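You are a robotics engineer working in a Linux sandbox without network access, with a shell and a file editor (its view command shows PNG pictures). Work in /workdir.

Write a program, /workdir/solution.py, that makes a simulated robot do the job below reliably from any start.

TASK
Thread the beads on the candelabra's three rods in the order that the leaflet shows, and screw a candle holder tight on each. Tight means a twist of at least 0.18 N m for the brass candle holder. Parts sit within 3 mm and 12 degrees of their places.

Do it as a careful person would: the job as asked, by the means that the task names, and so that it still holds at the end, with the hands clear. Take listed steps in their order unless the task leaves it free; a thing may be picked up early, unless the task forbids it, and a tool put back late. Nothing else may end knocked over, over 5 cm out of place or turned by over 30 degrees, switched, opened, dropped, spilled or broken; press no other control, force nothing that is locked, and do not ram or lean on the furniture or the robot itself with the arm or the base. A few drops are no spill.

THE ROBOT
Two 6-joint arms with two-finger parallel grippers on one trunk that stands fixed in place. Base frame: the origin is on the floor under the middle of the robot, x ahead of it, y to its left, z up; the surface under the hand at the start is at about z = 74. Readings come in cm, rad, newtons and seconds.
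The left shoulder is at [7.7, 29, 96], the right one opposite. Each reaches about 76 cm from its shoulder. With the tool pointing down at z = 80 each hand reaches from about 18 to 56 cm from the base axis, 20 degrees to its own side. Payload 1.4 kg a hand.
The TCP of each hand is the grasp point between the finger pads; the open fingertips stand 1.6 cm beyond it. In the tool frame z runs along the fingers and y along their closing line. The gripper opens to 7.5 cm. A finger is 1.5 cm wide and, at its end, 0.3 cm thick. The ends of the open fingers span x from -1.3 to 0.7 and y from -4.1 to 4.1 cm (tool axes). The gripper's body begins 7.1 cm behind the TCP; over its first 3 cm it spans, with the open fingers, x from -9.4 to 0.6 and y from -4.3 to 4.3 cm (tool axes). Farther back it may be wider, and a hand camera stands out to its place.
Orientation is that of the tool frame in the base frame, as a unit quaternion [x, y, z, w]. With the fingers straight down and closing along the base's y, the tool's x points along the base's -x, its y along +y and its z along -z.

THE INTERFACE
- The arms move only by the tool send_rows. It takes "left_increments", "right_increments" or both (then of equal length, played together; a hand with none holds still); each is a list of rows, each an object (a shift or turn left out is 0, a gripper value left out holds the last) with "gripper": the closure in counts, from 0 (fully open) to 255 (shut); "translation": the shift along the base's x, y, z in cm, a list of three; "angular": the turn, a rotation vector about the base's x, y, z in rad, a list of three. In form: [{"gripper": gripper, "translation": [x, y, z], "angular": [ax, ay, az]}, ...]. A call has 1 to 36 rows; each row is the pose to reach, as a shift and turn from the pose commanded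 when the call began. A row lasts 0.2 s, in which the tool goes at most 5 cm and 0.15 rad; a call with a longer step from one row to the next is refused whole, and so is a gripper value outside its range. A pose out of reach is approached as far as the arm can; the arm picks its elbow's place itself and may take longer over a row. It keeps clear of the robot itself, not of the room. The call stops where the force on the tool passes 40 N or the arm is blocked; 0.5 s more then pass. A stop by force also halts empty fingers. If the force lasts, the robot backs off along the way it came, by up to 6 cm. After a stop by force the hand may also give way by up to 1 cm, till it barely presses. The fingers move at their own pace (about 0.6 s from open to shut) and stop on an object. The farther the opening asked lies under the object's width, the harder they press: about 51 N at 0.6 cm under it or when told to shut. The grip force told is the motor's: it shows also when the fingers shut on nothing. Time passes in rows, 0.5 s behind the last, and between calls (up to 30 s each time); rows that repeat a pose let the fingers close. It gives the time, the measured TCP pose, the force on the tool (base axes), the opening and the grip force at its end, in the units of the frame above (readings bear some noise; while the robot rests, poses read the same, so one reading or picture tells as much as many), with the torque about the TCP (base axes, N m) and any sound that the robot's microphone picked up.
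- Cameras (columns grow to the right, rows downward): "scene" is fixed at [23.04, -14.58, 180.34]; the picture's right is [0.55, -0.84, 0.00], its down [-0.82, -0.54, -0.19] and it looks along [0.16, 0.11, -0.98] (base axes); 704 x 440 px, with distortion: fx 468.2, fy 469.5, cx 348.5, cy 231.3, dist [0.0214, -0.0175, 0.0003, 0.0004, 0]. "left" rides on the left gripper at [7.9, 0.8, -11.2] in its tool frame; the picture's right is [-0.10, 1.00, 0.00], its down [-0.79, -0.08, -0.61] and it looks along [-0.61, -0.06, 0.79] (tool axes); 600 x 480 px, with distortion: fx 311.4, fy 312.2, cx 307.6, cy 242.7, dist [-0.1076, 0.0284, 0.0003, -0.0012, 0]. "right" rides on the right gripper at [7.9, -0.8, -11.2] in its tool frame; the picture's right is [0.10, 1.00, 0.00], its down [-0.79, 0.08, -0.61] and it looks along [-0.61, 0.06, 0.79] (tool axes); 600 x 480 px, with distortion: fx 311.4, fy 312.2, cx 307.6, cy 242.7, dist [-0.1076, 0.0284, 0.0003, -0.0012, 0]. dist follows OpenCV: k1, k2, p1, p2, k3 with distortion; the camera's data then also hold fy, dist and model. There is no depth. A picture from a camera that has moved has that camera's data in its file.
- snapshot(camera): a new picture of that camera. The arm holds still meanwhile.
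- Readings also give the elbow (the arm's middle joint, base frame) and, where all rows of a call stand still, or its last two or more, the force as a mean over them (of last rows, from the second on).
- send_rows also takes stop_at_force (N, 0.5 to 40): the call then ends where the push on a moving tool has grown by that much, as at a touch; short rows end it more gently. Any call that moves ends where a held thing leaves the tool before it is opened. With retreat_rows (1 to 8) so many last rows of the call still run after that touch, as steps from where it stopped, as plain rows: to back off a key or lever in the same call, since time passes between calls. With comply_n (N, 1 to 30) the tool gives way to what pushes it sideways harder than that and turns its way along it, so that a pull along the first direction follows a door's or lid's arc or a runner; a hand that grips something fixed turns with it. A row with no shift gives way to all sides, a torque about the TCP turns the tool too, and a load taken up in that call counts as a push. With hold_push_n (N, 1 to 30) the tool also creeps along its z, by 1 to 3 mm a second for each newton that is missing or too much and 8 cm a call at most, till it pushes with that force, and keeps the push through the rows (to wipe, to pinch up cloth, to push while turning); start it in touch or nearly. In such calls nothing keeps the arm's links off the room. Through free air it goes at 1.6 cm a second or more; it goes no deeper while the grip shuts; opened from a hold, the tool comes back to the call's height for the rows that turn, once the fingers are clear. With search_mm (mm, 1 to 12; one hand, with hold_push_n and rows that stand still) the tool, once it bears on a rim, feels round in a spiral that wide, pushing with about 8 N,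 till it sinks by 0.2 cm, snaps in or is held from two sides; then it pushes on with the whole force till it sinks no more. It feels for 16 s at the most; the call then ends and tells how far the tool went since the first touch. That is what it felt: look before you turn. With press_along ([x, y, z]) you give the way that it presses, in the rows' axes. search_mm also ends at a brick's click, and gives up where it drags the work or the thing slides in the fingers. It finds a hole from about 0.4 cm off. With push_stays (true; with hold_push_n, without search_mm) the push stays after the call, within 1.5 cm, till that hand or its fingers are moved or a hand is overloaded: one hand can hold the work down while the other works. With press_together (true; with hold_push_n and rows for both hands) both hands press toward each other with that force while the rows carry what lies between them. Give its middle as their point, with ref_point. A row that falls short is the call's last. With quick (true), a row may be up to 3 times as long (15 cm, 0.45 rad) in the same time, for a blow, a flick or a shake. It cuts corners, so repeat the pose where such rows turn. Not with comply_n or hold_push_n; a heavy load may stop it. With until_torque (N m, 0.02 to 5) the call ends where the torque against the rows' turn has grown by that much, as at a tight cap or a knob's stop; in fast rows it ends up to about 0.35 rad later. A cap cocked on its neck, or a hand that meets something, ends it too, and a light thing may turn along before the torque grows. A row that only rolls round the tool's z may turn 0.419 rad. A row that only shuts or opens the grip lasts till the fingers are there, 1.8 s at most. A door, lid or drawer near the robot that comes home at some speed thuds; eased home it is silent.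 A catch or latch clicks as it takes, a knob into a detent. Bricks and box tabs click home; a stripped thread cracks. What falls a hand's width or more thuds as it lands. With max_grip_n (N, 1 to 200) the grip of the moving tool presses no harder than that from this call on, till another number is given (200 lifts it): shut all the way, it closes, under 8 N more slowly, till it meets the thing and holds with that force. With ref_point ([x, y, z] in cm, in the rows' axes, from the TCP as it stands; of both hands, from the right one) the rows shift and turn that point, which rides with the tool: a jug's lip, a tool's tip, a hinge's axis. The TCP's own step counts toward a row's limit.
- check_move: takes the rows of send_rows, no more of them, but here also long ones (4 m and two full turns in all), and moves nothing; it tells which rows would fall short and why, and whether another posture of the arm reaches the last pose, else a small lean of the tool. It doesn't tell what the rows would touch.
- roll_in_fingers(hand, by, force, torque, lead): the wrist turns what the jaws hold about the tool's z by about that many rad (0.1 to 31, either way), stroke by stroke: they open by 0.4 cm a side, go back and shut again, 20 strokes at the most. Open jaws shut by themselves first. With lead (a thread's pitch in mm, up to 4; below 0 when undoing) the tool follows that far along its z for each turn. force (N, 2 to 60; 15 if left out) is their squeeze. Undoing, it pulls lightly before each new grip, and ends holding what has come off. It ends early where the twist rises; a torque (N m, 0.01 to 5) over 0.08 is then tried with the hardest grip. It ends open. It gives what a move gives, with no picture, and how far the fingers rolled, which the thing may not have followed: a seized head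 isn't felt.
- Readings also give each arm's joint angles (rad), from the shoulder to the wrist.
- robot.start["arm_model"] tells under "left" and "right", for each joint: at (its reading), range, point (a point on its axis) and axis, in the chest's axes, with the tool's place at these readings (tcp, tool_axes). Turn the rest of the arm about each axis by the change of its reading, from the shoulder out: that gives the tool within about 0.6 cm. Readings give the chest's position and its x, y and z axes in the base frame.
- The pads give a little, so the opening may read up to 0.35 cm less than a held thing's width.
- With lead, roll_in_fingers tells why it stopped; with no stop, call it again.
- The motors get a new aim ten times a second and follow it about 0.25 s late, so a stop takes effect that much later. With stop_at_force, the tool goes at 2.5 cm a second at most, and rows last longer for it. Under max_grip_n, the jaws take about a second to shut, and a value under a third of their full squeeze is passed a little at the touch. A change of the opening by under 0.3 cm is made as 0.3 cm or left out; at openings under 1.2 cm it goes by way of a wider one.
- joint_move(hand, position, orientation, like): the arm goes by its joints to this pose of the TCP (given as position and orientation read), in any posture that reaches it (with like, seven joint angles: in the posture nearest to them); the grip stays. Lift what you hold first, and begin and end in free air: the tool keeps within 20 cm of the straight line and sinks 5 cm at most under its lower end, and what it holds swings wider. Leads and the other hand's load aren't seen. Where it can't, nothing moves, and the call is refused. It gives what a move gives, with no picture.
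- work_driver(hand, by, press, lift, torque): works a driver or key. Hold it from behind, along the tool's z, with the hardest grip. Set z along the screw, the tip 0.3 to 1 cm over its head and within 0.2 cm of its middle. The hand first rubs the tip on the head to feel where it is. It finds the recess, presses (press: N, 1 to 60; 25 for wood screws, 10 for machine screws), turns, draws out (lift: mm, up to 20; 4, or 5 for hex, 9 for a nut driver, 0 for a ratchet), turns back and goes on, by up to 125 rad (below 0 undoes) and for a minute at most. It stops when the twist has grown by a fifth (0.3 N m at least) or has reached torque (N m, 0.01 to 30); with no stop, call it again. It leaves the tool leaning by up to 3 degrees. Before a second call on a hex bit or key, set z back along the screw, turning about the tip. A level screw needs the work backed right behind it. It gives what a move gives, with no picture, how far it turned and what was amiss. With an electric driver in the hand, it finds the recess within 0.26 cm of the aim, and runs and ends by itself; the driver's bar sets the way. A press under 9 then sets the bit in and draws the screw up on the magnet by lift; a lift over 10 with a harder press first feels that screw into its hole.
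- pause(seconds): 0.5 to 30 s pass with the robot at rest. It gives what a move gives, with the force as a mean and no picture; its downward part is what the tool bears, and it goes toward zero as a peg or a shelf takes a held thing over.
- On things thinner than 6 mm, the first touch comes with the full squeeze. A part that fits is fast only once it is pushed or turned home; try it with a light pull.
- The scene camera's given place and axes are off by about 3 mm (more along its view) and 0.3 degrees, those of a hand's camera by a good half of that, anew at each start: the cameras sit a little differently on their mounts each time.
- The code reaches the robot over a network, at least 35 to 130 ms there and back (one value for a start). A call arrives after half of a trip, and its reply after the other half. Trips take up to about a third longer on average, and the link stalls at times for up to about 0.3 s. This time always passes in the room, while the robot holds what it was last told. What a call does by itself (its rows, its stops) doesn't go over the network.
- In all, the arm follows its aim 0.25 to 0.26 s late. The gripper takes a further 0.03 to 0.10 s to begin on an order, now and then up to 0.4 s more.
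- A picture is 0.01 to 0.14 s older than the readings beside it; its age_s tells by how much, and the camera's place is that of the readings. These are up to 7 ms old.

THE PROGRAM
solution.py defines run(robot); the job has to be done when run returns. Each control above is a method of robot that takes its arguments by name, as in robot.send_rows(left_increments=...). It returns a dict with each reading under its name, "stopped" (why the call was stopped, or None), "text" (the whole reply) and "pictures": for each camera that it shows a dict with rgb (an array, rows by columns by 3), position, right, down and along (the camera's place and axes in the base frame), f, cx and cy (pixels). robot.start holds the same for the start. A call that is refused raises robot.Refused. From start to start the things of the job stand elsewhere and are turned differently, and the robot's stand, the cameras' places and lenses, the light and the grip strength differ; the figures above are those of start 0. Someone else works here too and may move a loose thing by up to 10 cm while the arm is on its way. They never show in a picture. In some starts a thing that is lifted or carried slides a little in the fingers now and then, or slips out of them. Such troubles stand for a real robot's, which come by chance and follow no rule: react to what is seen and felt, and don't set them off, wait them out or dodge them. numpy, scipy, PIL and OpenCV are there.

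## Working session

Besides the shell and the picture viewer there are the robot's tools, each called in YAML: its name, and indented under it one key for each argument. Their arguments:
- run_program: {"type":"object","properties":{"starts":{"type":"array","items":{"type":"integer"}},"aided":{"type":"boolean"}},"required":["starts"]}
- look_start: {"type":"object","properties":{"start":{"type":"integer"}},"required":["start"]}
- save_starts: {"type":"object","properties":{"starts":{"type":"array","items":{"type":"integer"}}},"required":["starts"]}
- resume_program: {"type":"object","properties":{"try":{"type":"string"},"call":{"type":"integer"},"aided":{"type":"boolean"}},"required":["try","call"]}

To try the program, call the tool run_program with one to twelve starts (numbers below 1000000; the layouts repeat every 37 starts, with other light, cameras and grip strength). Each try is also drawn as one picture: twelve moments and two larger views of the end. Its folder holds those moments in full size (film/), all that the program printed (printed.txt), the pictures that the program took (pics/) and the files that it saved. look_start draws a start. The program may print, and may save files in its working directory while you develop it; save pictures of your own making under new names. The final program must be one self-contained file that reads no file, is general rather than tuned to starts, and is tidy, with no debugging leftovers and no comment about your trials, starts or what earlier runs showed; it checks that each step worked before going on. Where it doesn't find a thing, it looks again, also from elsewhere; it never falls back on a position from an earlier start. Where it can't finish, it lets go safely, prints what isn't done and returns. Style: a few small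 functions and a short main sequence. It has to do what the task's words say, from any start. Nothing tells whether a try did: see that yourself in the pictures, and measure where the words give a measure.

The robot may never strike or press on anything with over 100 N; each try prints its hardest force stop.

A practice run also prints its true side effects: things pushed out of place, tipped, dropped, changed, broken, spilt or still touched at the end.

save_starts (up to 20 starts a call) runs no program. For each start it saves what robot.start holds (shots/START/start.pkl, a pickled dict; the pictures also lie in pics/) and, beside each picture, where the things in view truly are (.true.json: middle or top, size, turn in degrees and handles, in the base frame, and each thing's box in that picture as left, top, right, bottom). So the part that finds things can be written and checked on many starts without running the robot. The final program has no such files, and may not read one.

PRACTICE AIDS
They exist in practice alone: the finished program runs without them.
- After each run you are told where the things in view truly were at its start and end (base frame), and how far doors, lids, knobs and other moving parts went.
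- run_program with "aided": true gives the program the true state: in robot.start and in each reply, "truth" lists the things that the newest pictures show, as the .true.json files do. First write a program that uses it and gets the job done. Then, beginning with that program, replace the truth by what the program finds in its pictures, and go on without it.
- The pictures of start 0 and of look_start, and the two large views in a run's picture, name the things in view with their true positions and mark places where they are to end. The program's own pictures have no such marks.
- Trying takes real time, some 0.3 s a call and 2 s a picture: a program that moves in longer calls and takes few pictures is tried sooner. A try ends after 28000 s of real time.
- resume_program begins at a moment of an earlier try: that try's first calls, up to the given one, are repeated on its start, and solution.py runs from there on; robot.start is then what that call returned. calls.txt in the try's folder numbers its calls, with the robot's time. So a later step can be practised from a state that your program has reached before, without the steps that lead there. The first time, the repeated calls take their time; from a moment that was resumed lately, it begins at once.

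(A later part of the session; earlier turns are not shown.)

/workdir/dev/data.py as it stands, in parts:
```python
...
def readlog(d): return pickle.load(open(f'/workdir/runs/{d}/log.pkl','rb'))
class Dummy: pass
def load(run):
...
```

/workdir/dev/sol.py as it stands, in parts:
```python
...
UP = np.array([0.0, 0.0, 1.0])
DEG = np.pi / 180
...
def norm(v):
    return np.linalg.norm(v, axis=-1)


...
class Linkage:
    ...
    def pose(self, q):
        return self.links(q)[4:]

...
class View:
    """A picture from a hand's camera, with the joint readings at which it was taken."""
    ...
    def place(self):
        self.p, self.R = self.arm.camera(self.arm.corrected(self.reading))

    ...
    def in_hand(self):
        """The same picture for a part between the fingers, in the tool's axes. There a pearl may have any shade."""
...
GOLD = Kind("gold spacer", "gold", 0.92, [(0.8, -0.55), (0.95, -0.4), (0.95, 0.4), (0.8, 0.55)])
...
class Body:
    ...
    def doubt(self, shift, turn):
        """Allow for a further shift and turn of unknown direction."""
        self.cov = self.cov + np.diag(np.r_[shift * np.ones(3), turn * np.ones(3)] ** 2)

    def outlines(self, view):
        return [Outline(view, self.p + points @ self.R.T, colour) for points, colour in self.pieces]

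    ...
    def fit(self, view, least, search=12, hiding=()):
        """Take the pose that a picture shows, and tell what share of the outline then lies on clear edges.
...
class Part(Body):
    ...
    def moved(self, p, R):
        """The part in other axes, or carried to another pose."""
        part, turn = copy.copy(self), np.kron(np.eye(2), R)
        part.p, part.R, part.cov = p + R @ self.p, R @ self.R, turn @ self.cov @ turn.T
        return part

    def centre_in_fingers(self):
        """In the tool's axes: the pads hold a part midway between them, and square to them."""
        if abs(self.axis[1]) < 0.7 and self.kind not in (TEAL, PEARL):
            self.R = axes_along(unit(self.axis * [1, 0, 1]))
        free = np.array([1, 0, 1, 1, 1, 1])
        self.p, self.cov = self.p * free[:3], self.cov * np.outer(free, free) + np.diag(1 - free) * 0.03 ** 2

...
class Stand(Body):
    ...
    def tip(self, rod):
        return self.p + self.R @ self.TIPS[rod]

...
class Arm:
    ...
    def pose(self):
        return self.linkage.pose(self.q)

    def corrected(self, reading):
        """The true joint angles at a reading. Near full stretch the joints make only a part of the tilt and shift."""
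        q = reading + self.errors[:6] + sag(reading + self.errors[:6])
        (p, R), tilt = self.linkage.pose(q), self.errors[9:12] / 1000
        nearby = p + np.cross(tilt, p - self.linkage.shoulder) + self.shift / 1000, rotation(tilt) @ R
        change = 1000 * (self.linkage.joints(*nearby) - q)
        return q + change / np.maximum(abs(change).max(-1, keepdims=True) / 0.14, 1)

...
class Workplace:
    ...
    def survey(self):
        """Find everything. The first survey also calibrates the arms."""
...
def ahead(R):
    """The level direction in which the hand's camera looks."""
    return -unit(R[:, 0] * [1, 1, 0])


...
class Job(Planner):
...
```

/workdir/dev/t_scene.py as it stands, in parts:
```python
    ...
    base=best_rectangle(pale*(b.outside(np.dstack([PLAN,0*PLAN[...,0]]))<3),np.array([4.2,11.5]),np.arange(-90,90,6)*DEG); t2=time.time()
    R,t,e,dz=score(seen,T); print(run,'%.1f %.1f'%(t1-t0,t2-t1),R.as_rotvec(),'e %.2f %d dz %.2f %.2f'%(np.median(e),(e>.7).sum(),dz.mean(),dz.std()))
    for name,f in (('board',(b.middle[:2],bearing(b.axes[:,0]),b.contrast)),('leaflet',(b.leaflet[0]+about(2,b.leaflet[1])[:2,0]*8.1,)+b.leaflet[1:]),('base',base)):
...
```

View /workdir/pics/ends_026.png

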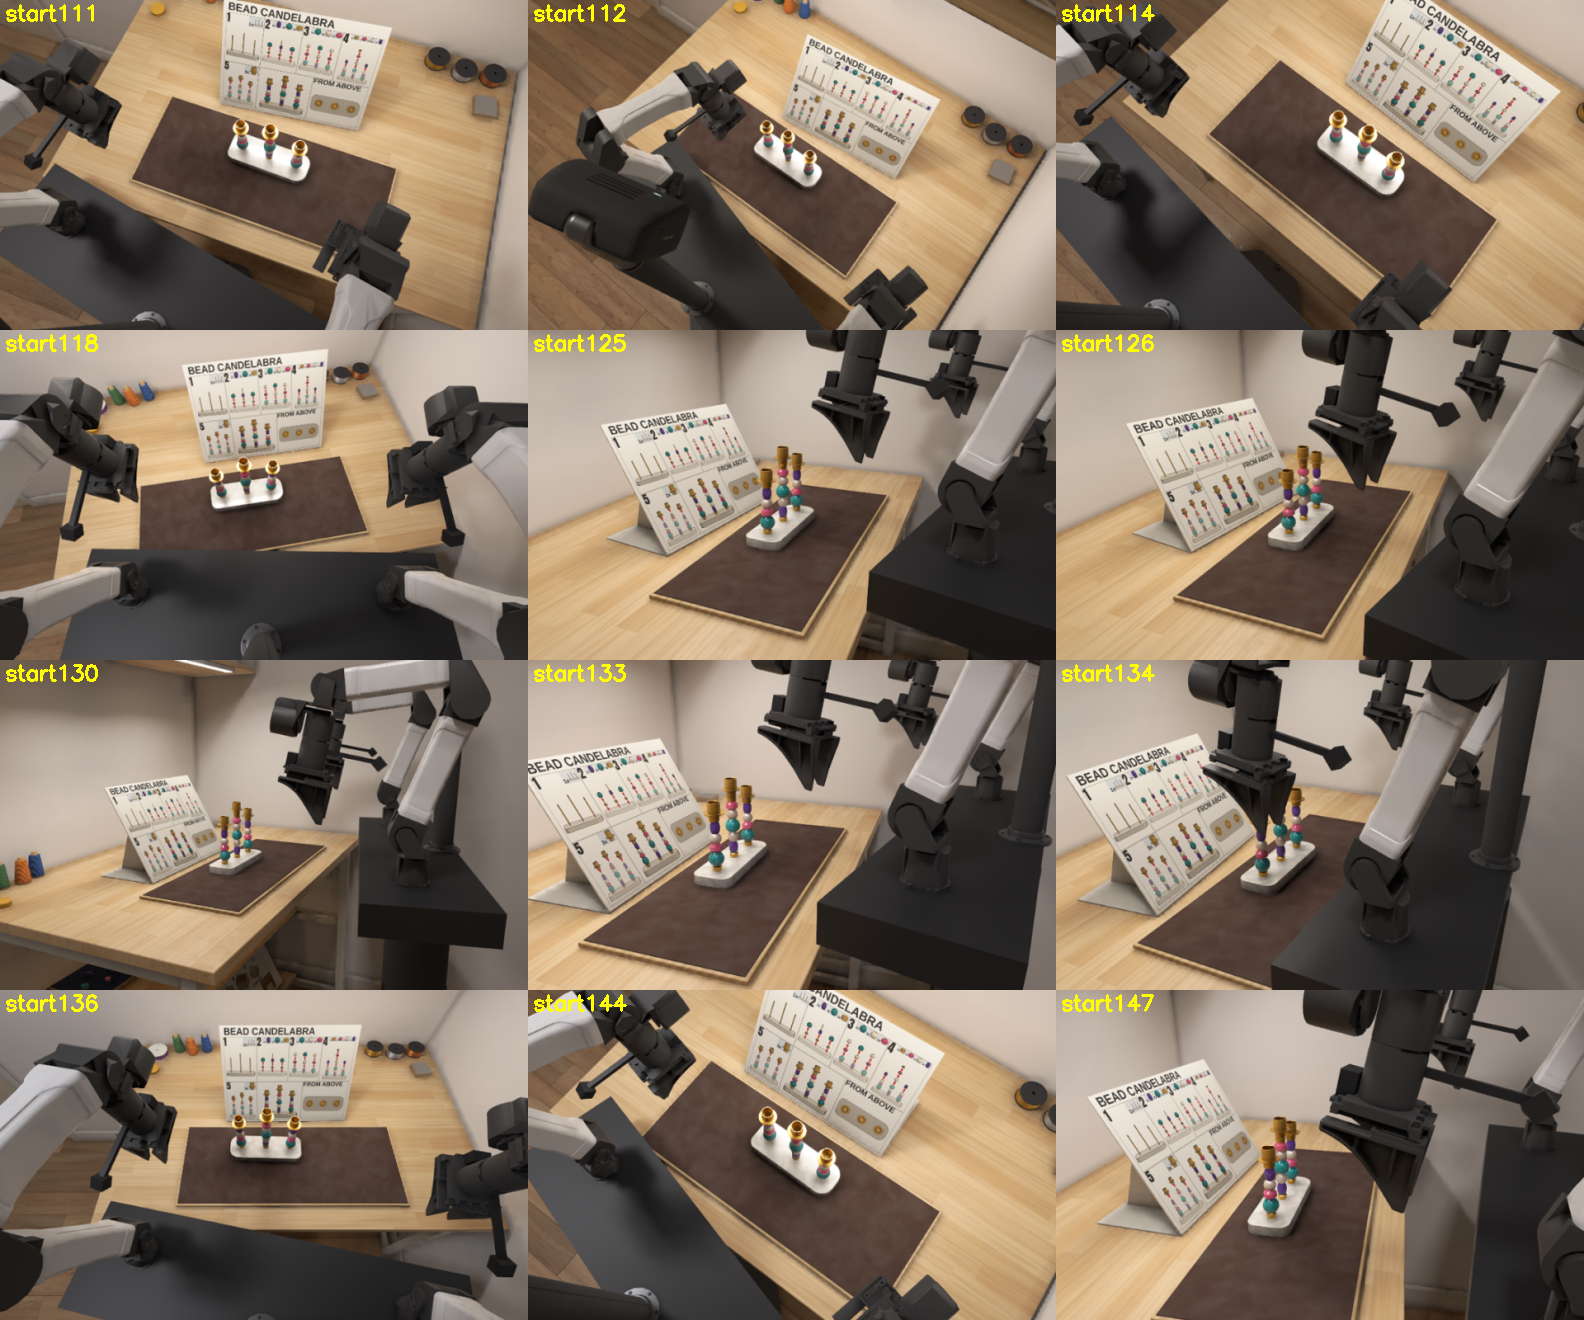

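```bash
cd /workdir/dev; ls ../runs/026_start114/pics | wc -l; ls ../runs/026_start114/pics | head -8; cat ../runs/026_start114/pics/$(ls ../runs/026_start114/pics | grep json | sed -n 50p); cat > contact.py <<'EOF'
import glob,cv2,sys,os,numpy as np
run,a,b,step=sys.argv[1],*map(int,sys.argv[2:5]); cols=int(sys.argv[5]) if len(sys.argv)>5 else 10
F=sorted(glob.glob(f'/workdir/runs/{run}/pics/*.png'),key=lambda f:int(os.path.basename(f).split('_')[0]))
ims=[];w=1600//cols
for f in F[a:b if b else None:step]:
    im=cv2.resize(cv2.imread(f)[::-1,::-1][100:],(w,int(w*380/600)),interpolation=cv2.INTER_AREA); cv2.putText(im,os.path.basename(f)[:5],(2,12),0,.45,(0,255,255),1); ims.append(im)
while len(ims)%cols: ims.append(0*ims[0])
cv2.imwrite('/workdir/pics/contact.png',np.vstack([np.hstack(ims[i:i+cols]) for i in range(0,len(ims),cols)])); print(len(F))
EOF
python3 contact.py 026_start114 30 0 5
```

```text
692
000_left.json
000_left.png
000_right.json
000_right.png
000_scene.json
000_scene.png
003_right.json
003_right.png
{"position": [45.93, -18.59, 99.83], "right": [-0.6781, 0.7349, -0.0118], "down": [0.4155, 0.3965, 0.8186], "along": [0.6063, 0.5502, -0.5742], "f": 311.4, "cx": 307.6, "cy": 242.7, "fy": 312.2, "dist": [-0.1076, 0.0284, 0.0003, -0.0012, 0], "model": "radial", "age_s": 0.048}346
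```

View /workdir/runs/026_start134/film.png

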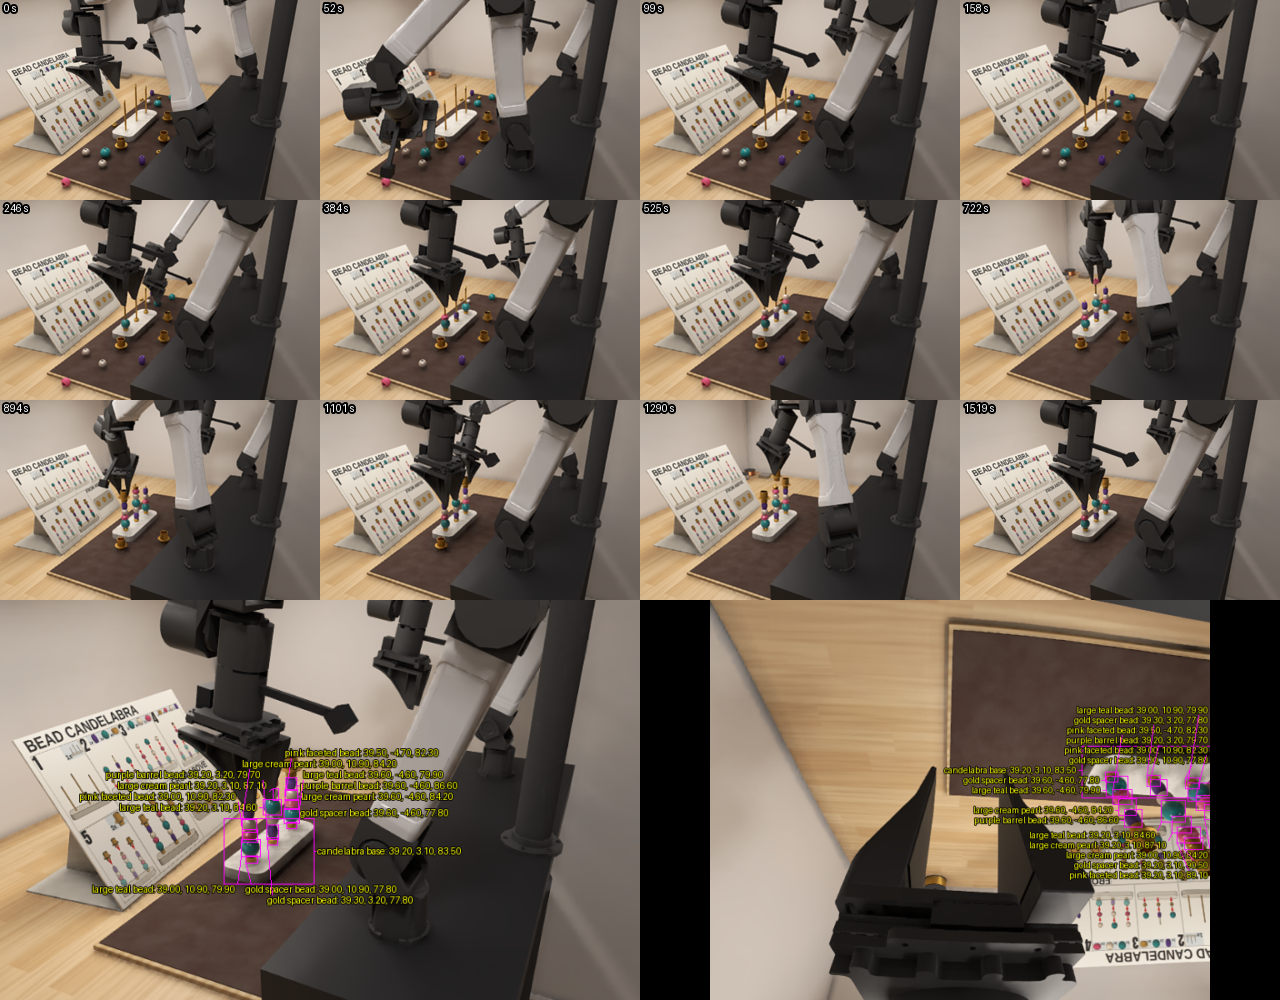

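View /workdir/pics/contact.png

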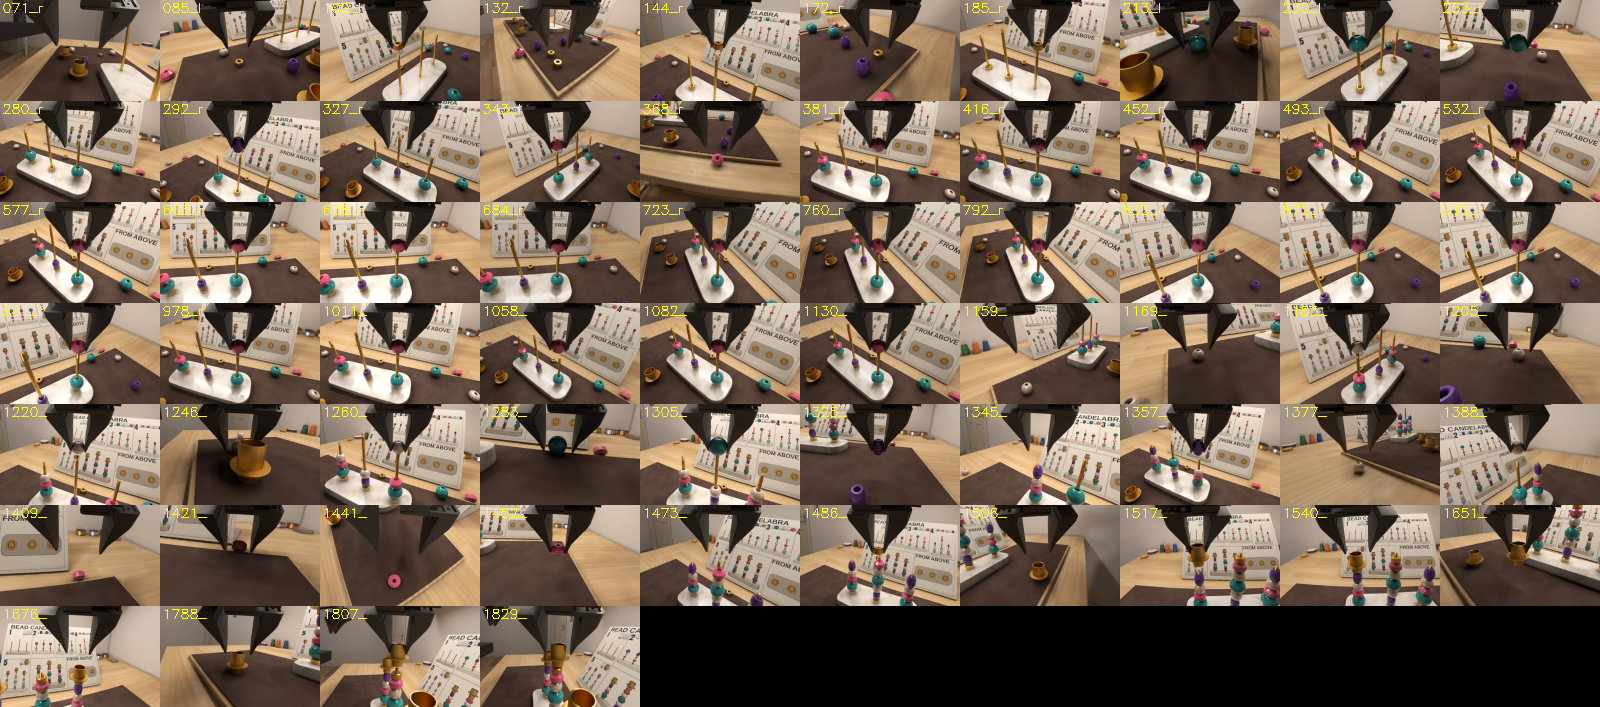

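```bash
cd /workdir/dev; cat > crop.py <<'EOF'
import glob,cv2,sys,os,numpy as np
run=sys.argv[1]; ims=[]
F={int(os.path.basename(f).split('_')[0]):f for f in glob.glob(f'/workdir/runs/{run}/pics/*.png')}
for n in map(int,sys.argv[2:]):
    m=min(F,key=lambda k:abs(k-n)); im=cv2.imread(F[m])[::-1,::-1][170:370,195:395]
    im=cv2.resize(im,None,fx=2,fy=2,interpolation=cv2.INTER_CUBIC); im=np.uint8(255*(im/255)**.7); cv2.putText(im,str(m),(2,18),0,.6,(0,255,255),1); ims.append(im)
while len(ims)%4: ims.append(0*ims[0])
cv2.imwrite('/workdir/pics/crop.png',np.vstack([np.hstack(ims[i:i+4]) for i in range(0,len(ims),4)]))
EOF
ls ../runs/026_start114/pics/*.png | xargs -n1 basename | sort -n | awk -F_ '($1>350&&$1<400)||($1>1100&&$1<1165){printf "%s ",$0}'; python3 crop.py 026_start114 368 371 374 376 381 452 1130 1140
```

```text
356_left.png 365_left.png 368_right.png 370_right.png 373_right.png 377_right.png 379_right.png 381_right.png 384_right.png 396_right.png 399_right.png 1112_right.png 1117_right.png 1130_right.png 1135_right.png 1147_right.png 1153_right.png 1156_left.png 1159_left.png 1161_left.png 1163_left.png 
```

View /workdir/pics/crop.png

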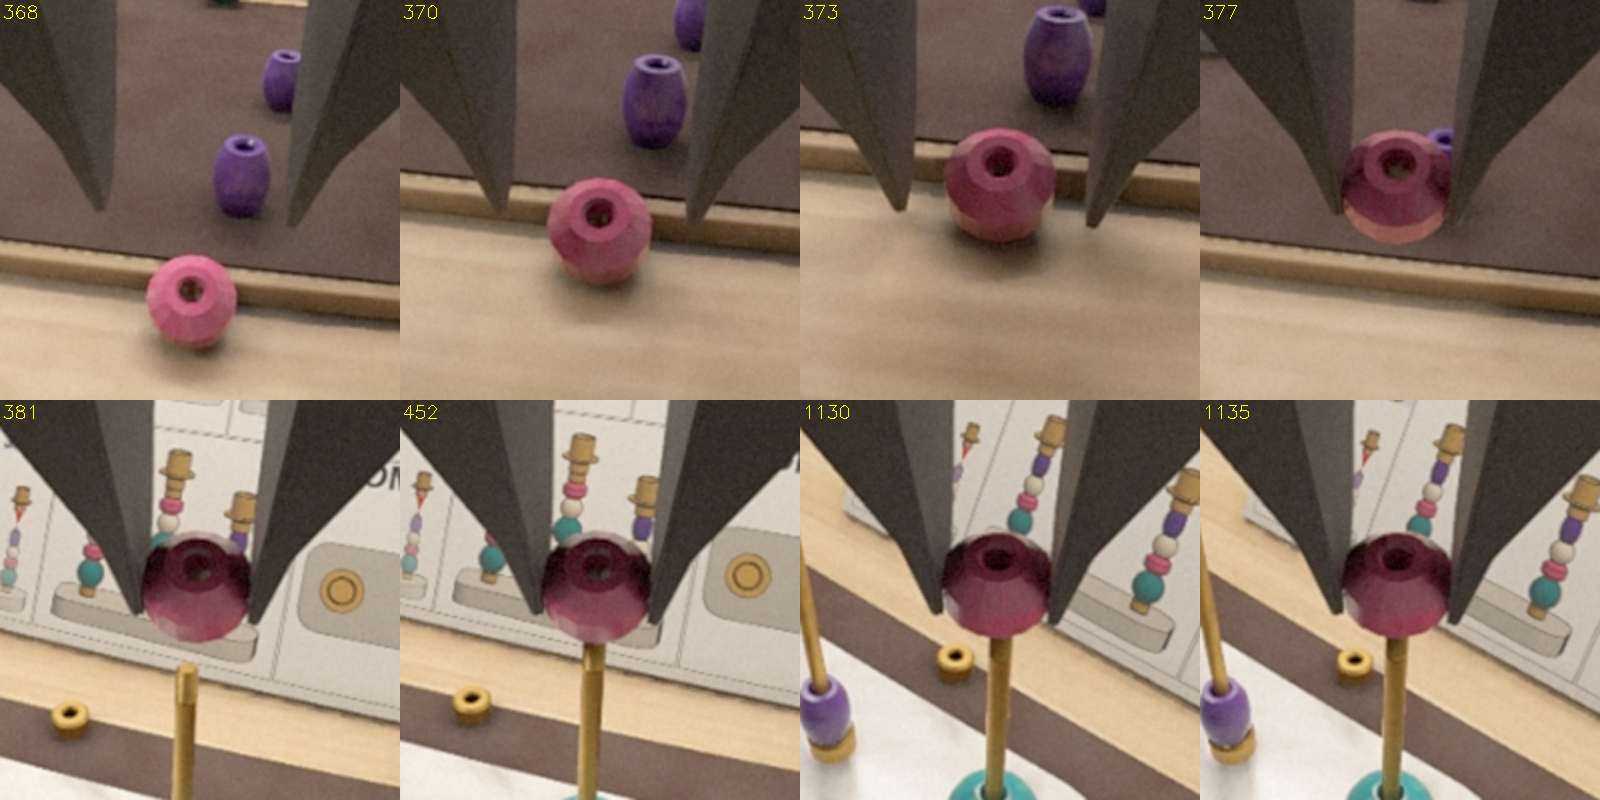

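```bash
cd /workdir/dev; python3 contact.py 026_start125 34 0 4
```

```text
335
```

View /workdir/pics/contact.png

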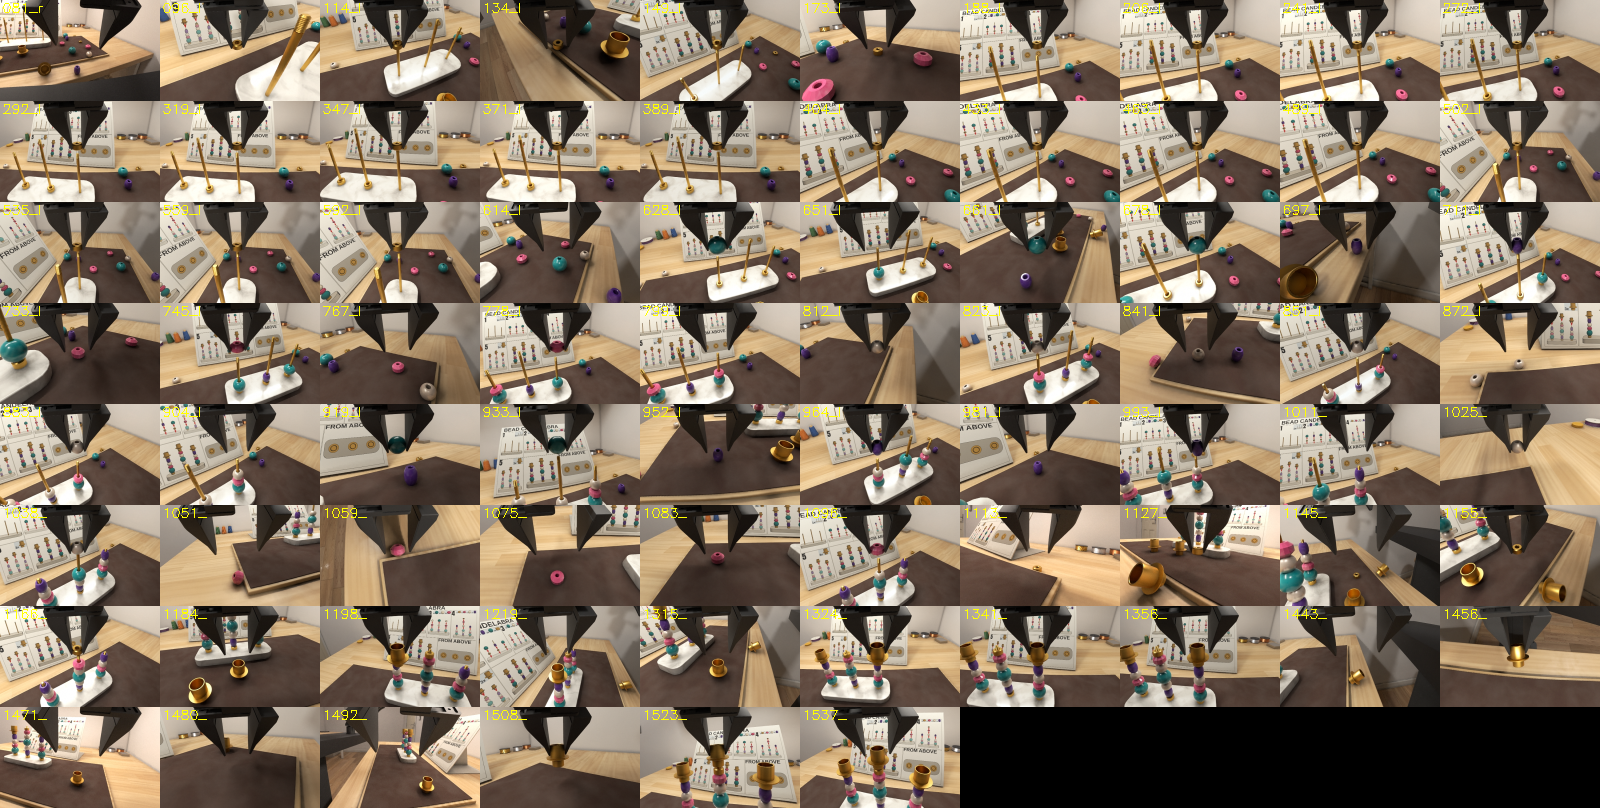

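```bash
cd /workdir/dev; ls ../runs/026_start125/pics/*.png | xargs -n1 basename | sort -n | awk -F_ '($1>170&&$1<620){printf "%s ",$1}'; python3 crop.py 026_start125 181 188 192 208 225 242 258 275
```

```text
171 173 178 184 186 188 190 201 203 206 220 226 238 241 244 256 260 272 277 286 290 292 298 303 305 319 322 334 338 347 349 354 368 371 373 382 385 389 395 399 401 404 417 419 431 433 445 447 450 463 466 479 482 489 494 496 499 502 507 519 522 535 540 544 558 559 572 576 589 592 595 601 612 614 617 
```

View /workdir/pics/crop.png

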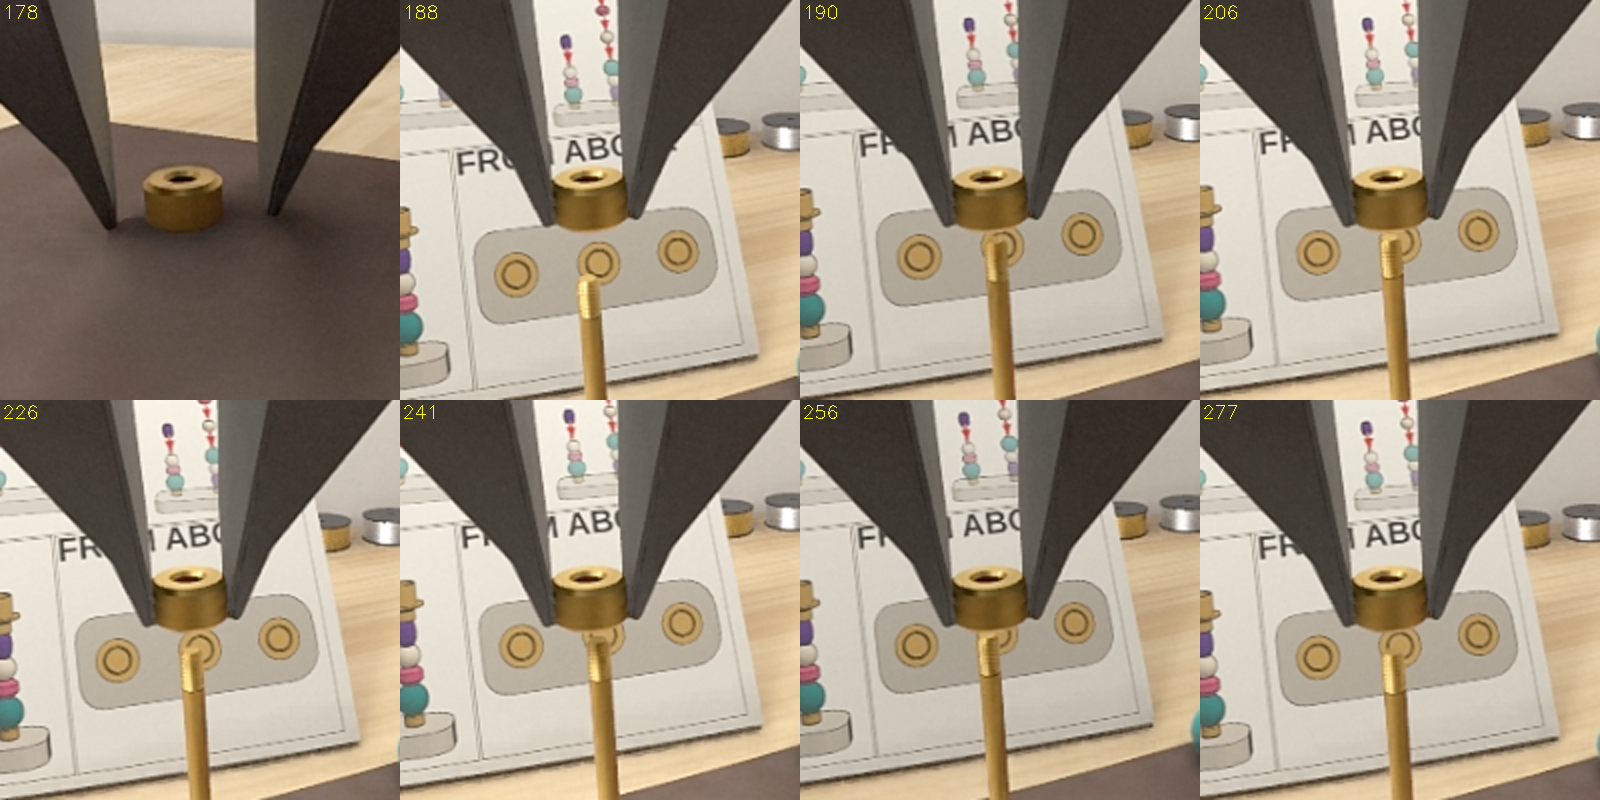

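```bash
cd /workdir/dev; cat src/b_view.py; sed -n 55,143p src/d_scene.py
```

```text
# ---------------------------------------------------------------- pictures

def tint(rgb):
    """Red and blue against green, and the green level, all as logarithms."""
    log = np.log(cv2.GaussianBlur(np.float32(rgb), (0, 0), 0.8) + 6)
    return log - log[..., 1:2] * np.float32([1, 0, 1])


def wood_tint(views):
    """The tint of the table's wood in these pictures, which stands for their light and colour cast."""
    t = np.vstack([tint(view.rgb)[:200:3, ::3].reshape(-1, 3) for view in views])
    return np.median(t[(abs(t[:, 0] - 0.2) < 0.15) & (abs(t[:, 2] + 0.33) < 0.17) & (t[:, 1] > np.median(t[:, 1]) - 0.2)], 0)


def colour_margins(t):
    """By how much a tint, taken against the wood's, passes each test of each colour."""
    red, level, blue = np.ascontiguousarray(np.moveaxis(t, -1, 0))
    return {"teal": [(-0.5 - red) / 0.3],
            "purple": [(blue - 0.55) / 0.25, (blue - red - 0.35) / 0.2],
            "pink": [(red - 0.28) / 0.2, (blue - 0.3) / 0.15, (red + 0.35 - blue) / 0.2],
            "gold": [(0.14 * np.minimum(level, 0.3) - 0.19 - blue) / 0.15],
            "pale": [(blue - 0.085) / 0.08, (level + 0.6) / 0.3, (0.2 - abs(red + 0.07)) / 0.1],
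            "marble": [(blue - 0.085) / 0.08, (level + 0.3) / 0.3, (0.2 - abs(red + 0.07)) / 0.1],
            "felt": [(blue - 0.06) / 0.08, (-0.55 - level) / 0.3, (0.15 - abs(red - 0.08)) / 0.08]}


def fingertips(views):
    """Directions to the ends of the open fingers, which are dark in every picture of a camera."""
    brightest = np.max([cv2.GaussianBlur(np.float32(view.rgb[..., 1]), (0, 0), 0.7) for view in views], 0)
    tips = []
    for left in (195, 360):
        crop = cv2.resize(brightest[175:235, left:left + 60], None, fx=4, fy=4)
        _, labels, stats, _ = cv2.connectedComponentsWithStats(np.uint8(crop < np.percentile(crop, [3, 50]).mean()))
        rows, columns = np.nonzero(labels == 1 + stats[1:, cv2.CC_STAT_AREA].argmax())
        top = rows < rows.min() + 12
        tips.append([left + (columns[top].mean() - 1.5) / 4, 175 + (rows[top].mean() - 1.5) / 4])
    return views[0].sight_lines(tips)


def sample(image, pixels):
    """The image at pixel places; 0 outside it."""
    flat = np.float32(pixels).reshape(-1, pixels.shape[-2], 2)
    return np.float32(cv2.remap(image, flat, None, cv2.INTER_LINEAR)).reshape(pixels.shape[:-1] + image.shape[2:])


class View:
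    """A picture from a hand's camera, with the joint readings at which it was taken."""

    def __init__(self, arm, picture):
        self.arm, self.rgb, self.maps = arm, np.ascontiguousarray(picture["rgb"], np.uint8), {}
        self.opening = arm.opening
        self.focal = np.array([picture["f"], picture["fy"]])
        self.centre = np.array([picture["cx"], picture["cy"]])
        self.lens = np.array(picture["dist"], float)
        axes = Rotation.from_matrix(np.transpose([picture[k] for k in ("right", "down", "along")])).as_matrix()
        place, turn = CAMERA_MOUNT[arm.hand]
        R = axes @ rotation(turn).T
        self.reading = arm.linkage.joints(picture["position"] - R @ place, R)
        self.place()

    def place(self):
        self.p, self.R = self.arm.camera(self.arm.corrected(self.reading))

    def like(self, colour):
        """How much each pixel looks like a colour: 0 to 255."""
        if not self.maps:
            margins = colour_margins(tint(self.rgb) - self.arm.wood)
            self.maps = {name: np.uint8(255 * np.clip(0.5 + np.min(margins[name], 0), 0, 1)) for name in margins}
        return self.maps[colour]

    def project(self, points):
        local = (points - self.p) @ self.R
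        xy = local[..., :2] / np.maximum(local[..., 2:], 0.01)
        r2 = np.minimum((xy ** 2).sum(-1, keepdims=True), 4.0)
        k1, k2, p1, p2 = self.lens[:4]
        skew = 2 * xy * (xy @ [p2, p1])[..., None] + r2 * [p2, p1]
        return (xy * (1 + k1 * r2 + k2 * r2 ** 2) + skew) * self.focal + self.centre

    def sight_lines(self, pixels):
        """Directions in the camera's own axes."""
        xy = ((np.reshape(pixels, (-1, 2)) - self.centre) / self.focal)[:, None]
        xy = cv2.undistortPointsIter(xy, np.eye(3), self.lens, None, None, (3, 30, 1e-9))[:, 0]
        return unit(np.c_[xy, np.ones(len(xy))])

    def shows(self, points):
        """Whether points lie in the picture and are not behind the gripper."""
        u, v = np.moveaxis(self.project(points), -1, 0)
        aside = abs(u - 308) - 11 * self.opening
        return (abs(u - 300) < 295) & (v > 4) & (v < np.where(aside < -12, 330, 188 + 0.8 * np.maximum(aside - 15, 0)))

    def in_hand(self):
        """The same picture for a part between the fingers, in the tool's axes. There a pearl may have any shade."""
        anywhere = np.full_like(self.like("pale"), 255)
        view = copy.copy(self)
        view.maps = dict(self.maps, pale=anywhere)
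        (view.p, view.R), view.opening = self.arm.mount, 20.0
        return view
    def outside(self, points):
        return (abs(self.local(points)[..., :2]) - self.HALF).max(-1)

    def level(self, points):
        """The height of the surface under points."""
        return np.where(self.outside(points) < 0.3, MAT, TABLE)


class Stand(Body):
    """The candelabra with the parts that are on its rods. Its y axis runs along the marble's top."""

    HALF = np.array([4.19, 11.5])
    TIPS = np.array([[0, 7.8, 11.5], [0, 0, 14.7], [0, -7.8, 11.5]])
    SPREAD = [0.4, 0.4, 0.2, 0.007, 0.007, 0.025]

    def __init__(self):
        self.stacks = [[], [], []]
        super().__init__([], [0, 0, MARBLE], np.eye(3), self.SPREAD)
        self.build()

    def build(self):
        around = about(2, (np.arange(48) + 0.5) * np.pi / 24)[:, :, 0]
        self.pieces = [(np.sign(around) * [*(self.HALF - 2.7), 0] + 2.7 * around, "marble")]
        for rod, (tip, stack) in enumerate(zip(self.TIPS, self.stacks)):
            self.pieces += [(piece + middle, kind.colour) for kind, middle in stack for piece in kind.pieces]
            if self.filled(rod) < tip[2]:
                bare = [(0.285, self.filled(rod) - tip[2]), (0.285, -0.7), (0.26, -0.06), (0.2, 0)]
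                self.pieces.append((turned(bare) + tip, "gold"))

    def filled(self, rod):
        return max([middle[2] + kind.top for kind, middle in self.stacks[rod]], default=0.15)

    def seat(self, rod, kind):
        """Where the middle of the next part on a rod comes to lie; a candle holder sits on the thread's start."""
        foot = self.TIPS[rod, 2] - 0.5 if kind is HOLDER else self.filled(rod)
        return self.TIPS[rod] * [1, 1, 0] + (foot - kind.bottom) * UP

    def add(self, rod, kind):
        self.stacks[rod].append((kind, self.seat(rod, kind)))
        self.build()

    def screwed_down(self, rod):
        self.stacks[rod][-1] = HOLDER, self.seat(rod, HOLDER) - 0.4 * UP
        self.build()

    def keep(self, rod, count):
        del self.stacks[rod][count:]
        self.build()

    def tip(self, rod):
        return self.p + self.R @ self.TIPS[rod]

    def rest(self, middle=None, yaw=None):
        """Take it to stand level, at a place known only roughly."""
        self.p = np.r_[self.p[:2] if middle is None else middle, MARBLE]
        self.R = about(2, bearing(self.R[:, 0]) if yaw is None else yaw)
        self.cov = np.diag(np.square(self.SPREAD))

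    def find(self, views, board):
        marble = plan_view(views, "pale", MARBLE) * (board.outside(PLAN) < 3)
        middle, yaw, contrast = best_rectangle(marble, self.HALF, bearing(self.R[:, 0]) + np.arange(-90, 90, 6) * DEG)
        if contrast < 0.35:
            raise Trouble("did not find the candelabra")
        self.rest(middle, yaw)

    def outside(self, points):
        return (abs(((points - self.p) @ self.R)[..., :2]) - self.HALF).max(-1)

    def boxes(self, rods):
        marble = [box(self.p - UP, [*(self.HALF - 2.7 + 2.85 * spoke[:2]), 1], self.R) for spoke in COMPASS[1:4]]
        return marble + [box(self.tip(rod) - 7.5 * UP, [0.3, 0.3, 7.5]) for rod in rods]

    def balls(self, rods):
        return [(*(self.p + self.R @ middle), kind.bulk) for rod in rods for kind, middle in self.stacks[rod]]

    def next_on(self, rod, kind):
        return Part(kind, self.p + self.R @ self.seat(rod, kind), UP)

    def shows_next(self, view, rod, kind):
        """Whether a picture shows a further part on a rod more clearly than the bare rod."""
        hiding = [Outline(view, self.p + (middle + placed.points) @ self.R.T, placed.colour)
                  for other, stack in enumerate(self.stacks) if other != rod for placed, middle in stack]
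        section = self.seat(rod, kind) + turned([(0.285, kind.bottom + 0.1), (0.285, kind.top)])
        bare = Body([(section, "gold")], self.p, self.R, [0.1] * 3 + [0.002] * 3)
        return self.next_on(rod, kind).fit(view, 0.58, 5, hiding) > bare.draw_to_edges(view, 3, hiding)

    def topmost(self, rod):
        kind, middle = self.stacks[rod][-1]
        return Part(kind, self.p + self.R @ middle, UP)
```

```bash
cd /workdir/dev; cat > raw.py <<'EOF'
from data import *
import json
def rawviews(run,upto=10**9):
    r=Dummy(); r.start=readlog('025_start11')[0]['r']; job=Job(r); arms={a.hand:a for a in job.arms}; V=[]
    for f in sorted(glob.glob(f'/workdir/runs/{run}/pics/*.png'),key=lambda f:int(os.path.basename(f).split('_')[0])):
        n,c=os.path.basename(f)[:-4].split('_'); n=int(n)
        if n==0 or n>upto: continue
        p=json.load(open(f[:-4]+'.json')); p={k:np.array(v) if isinstance(v,list) else v for k,v in p.items()}
        v=View(arms[c],dict(p,rgb=cv2.imread(f)[...,::-1].copy())); v.n=n; V.append(v)
    return job,V
def resurvey(job,V):
    Q=list(V)
    job.overview=lambda arm:[Q.pop(0) for _ in range(6)]
    job.close_views=lambda arm,p,c:[Q.pop(0) for _ in range(c)]
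    job.viewpoints=lambda *a:[]
    job.survey()
EOF
cat > t25.py <<'EOF'
from raw import *
np.set_printoptions(precision=2)
job,V=rawviews('026_start125',620); resurvey(job,V); N={v.n:v for v in V}
print(job.stand.p,[a.errors for a in job.arms])
part=min(job.parts,key=lambda p:norm(p.p-[53.3,-9,75.6])); print(part.p,part.axis)
part.cov=np.zeros((6,6))
for n,d in zip((171,173,178),(.4,.2,.15)):
    v=N[n]; v.opening=3.5; v.place(); part.doubt(d*np.array([1,1,.25]),.01); r=part.fit(v,.4,int(45*d)); p,R=v.arm.linkage.pose(v.arm.corrected(v.reading)); print(n,r,part.p,(part.p-p)@R,v.reading,'lean',np.arcsin(-R[2,0])/DEG)
held=part.moved(-p@R,R.T); held.doubt(.35,0)
for v in V:
    if v.n<184 or v.n>602: continue
    v.opening=1.75; v.place(); held.doubt(.15,.01); held.centre_in_fingers(); r=held.fit(v.in_hand(),.45,16)
    p,R=v.arm.linkage.pose(v.arm.corrected(v.reading))
    if v.n>184:
        job.stand.doubt(.12,.003); s=job.stand.fit(v,.55,14,held.moved(p,R).outlines(v))
        e=p+R@held.p+GOLD.bottom*UP-job.stand.tip(2)
        if v.n<300 or v.n>540 or V.index(v)%3==0: print(v.n,'%.2f %.2f'%(r,s),held.p,job.stand.p,np.array([e@ahead(R),e@R[:,1],e[2]]))
EOF
python3 t25.py
```

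```text
[50.  19.  77.1] [array([ 0.  ,  0.01, -0.  ,  0.1 ,  0.  ,  0.03, -0.12,  0.04, -0.17,  0.  , -0.02,  0.  ,  0.06,  0.11, -0.33]), array([-0.  , -0.  , -0.  ,  0.07,  0.03,  0.05, -0.05,  0.07, -0.04, -0.01, -0.02, -0.  , -0.03,  0.05,  0.09])]
[53.28 -8.91 75.65] [0. 0. 1.]
171 0.85230505 [52.93 -8.81 75.56] [ 2.37 -0.14  6.06] [-0.73  0.89  1.    0.25  0.03  0.04] lean 37.528013441165
173 0.8911553 [53.   -8.85 75.57] [ 0.4  -0.07  3.  ] [-0.73  0.97  1.    0.17  0.03  0.04] lean 37.27155566491204
178 0.8221431 [53.12 -8.67 75.52] [-0.02  0.18  1.22] [-0.73  1.03  0.95  0.16  0.03  0.04] lean 37.22016146479398
186 0.76 0.89 [-0.23  0.01  1.54] [49.93 18.9  77.1 ] [-4.26 -0.12  2.74]
188 0.82 0.94 [-0.29  0.01  1.64] [49.99 18.86 77.05] [ 0.14 -0.17  1.57]
190 0.80 0.92 [-0.37 -0.    1.75] [50.06 18.91 77.02] [0.23 0.07 0.49]
201 0.79 0.92 [-0.42 -0.01  1.82] [49.82 18.64 76.94] [ 0.59  0.01 -1.02]
203 0.83 0.92 [-0.44 -0.01  1.85] [49.82 18.68 77.12] [0.47 0.01 0.49]
206 0.84 0.91 [-0.44 -0.01  1.86] [49.91 18.76 77.13] [-0.02 -0.05  0.55]
220 0.79 0.93 [-0.45 -0.01  1.87] [49.82 18.7  77.11] [-0.11  0.    0.49]
226 0.85 0.91 [-0.43 -0.01  1.87] [49.8  18.69 77.  ] [ 0.34 -0.06  0.73]
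238 0.81 0.90 [-0.47 -0.01  1.89] [49.61 18.64 76.94] [ 0.67  0.   -1.04]
241 0.83 0.93 [-0.45 -0.01  1.89] [49.59 18.65 77.11] [0.52 0.1  0.36]
244 0.81 0.92 [-0.46 -0.01  1.9 ] [49.59 18.63 77.08] [0.04 0.04 0.43]
256 0.85 0.92 [-0.45 -0.01  1.88] [49.62 18.67 77.13] [-0.02 -0.12  0.49]
260 0.83 0.92 [-0.45 -0.01  1.89] [49.61 18.72 77.12] [-0.37 -0.07  0.45]
272 0.79 0.91 [-0.46 -0.01  1.89] [49.63 18.62 77.15] [-0.4  -0.06  0.41]
277 0.83 0.92 [-0.46 -0.01  1.9 ] [49.59 18.72 77.04] [ 0.55 -0.05  0.69]
286 0.79 0.90 [-0.48 -0.01  1.91] [49.54 18.64 77.  ] [ 0.69  0.   -0.97]
290 0.76 0.88 [-0.49 -0.01  1.92] [49.57 18.6  77.08] [-3.12  0.13  3.09]
292 0.76 0.89 [-0.47 -0.01  1.92] [49.6  18.78 77.07] [-0.46 -0.04  1.35]
298 0.89 0.89 [-0.46 -0.02  1.91] [49.56 18.57 77.1 ] [0.24 0.13 0.44]
319 0.87 0.90 [-0.46 -0.02  1.91] [49.59 18.76 77.11] [ 0.08 -0.14  0.88]
338 0.85 0.90 [-0.45 -0.01  1.9 ] [49.58 18.74 77.03] [ 0.29 -0.01  0.52]
354 0.88 0.89 [-0.46 -0.01  1.91] [49.53 18.59 77.08] [ 0.15 -0.04  0.75]
373 0.89 0.89 [-0.48 -0.02  1.94] [49.54 18.56 77.09] [-0.22  0.12  0.48]
389 0.89 0.89 [-0.46 -0.01  1.91] [49.56 18.74 77.08] [0.49 0.06 0.47]
401 0.91 0.91 [-0.43 -0.01  1.89] [49.6  18.83 77.04] [-0.16 -0.05  1.41]
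419 0.94 0.91 [-0.44 -0.01  1.9 ] [49.6  18.61 77.09] [-0.02  0.11  0.45]
445 0.87 0.90 [-0.39 -0.01  1.86] [49.54 18.84 76.98] [ 0.58  0.01 -0.99]
463 0.91 0.91 [-0.42 -0.01  1.88] [49.59 18.67 77.15] [-0.01 -0.13  0.6 ]
482 0.93 0.90 [-0.44 -0.01  1.91] [49.55 18.68 77.04] [0.5  0.13 0.4 ]
496 0.92 0.84 [-0.4  -0.01  1.85] [49.58 18.61 77.04] [-0.23  0.16  1.39]
507 0.85 0.86 [-0.44 -0.01  1.91] [49.6 18.7 77.1] [ 0.06 -0.07  0.38]
535 0.85 0.84 [-0.44 -0.01  1.9 ] [49.65 18.74 77.05] [-0.29  0.1   0.79]
544 0.79 0.85 [-0.42 -0.    1.86] [49.59 18.75 77.03] [ 0.27 -0.04  0.48]
558 0.93 0.88 [-0.44 -0.01  1.9 ] [49.56 18.7  77.08] [ 0.2  -0.04  0.4 ]
559 0.88 0.87 [-0.43 -0.01  1.88] [49.57 18.7  77.08] [ 0.19 -0.03  0.41]
572 0.94 0.86 [-0.41 -0.01  1.85] [49.59 18.73 77.03] [ 0.01 -0.14  0.78]
576 0.93 0.86 [-0.41 -0.01  1.84] [49.62 18.79 77.03] [-0.28  0.01  0.44]
589 0.88 0.85 [-0.39 -0.01  1.81] [49.64 18.78 77.05] [-0.34  0.1   0.86]
592 0.98 0.83 [-0.39 -0.01  1.83] [49.51 18.62 77.02] [0.47 0.18 0.6 ]
595 0.98 0.84 [-0.4  -0.01  1.84] [49.58 18.64 77.  ] [ 0.48 -0.09  0.38]
601 0.93 0.86 [-0.39 -0.01  1.83] [49.61 18.82 77.  ] [ 0.56 -0.08 -1.16]
```

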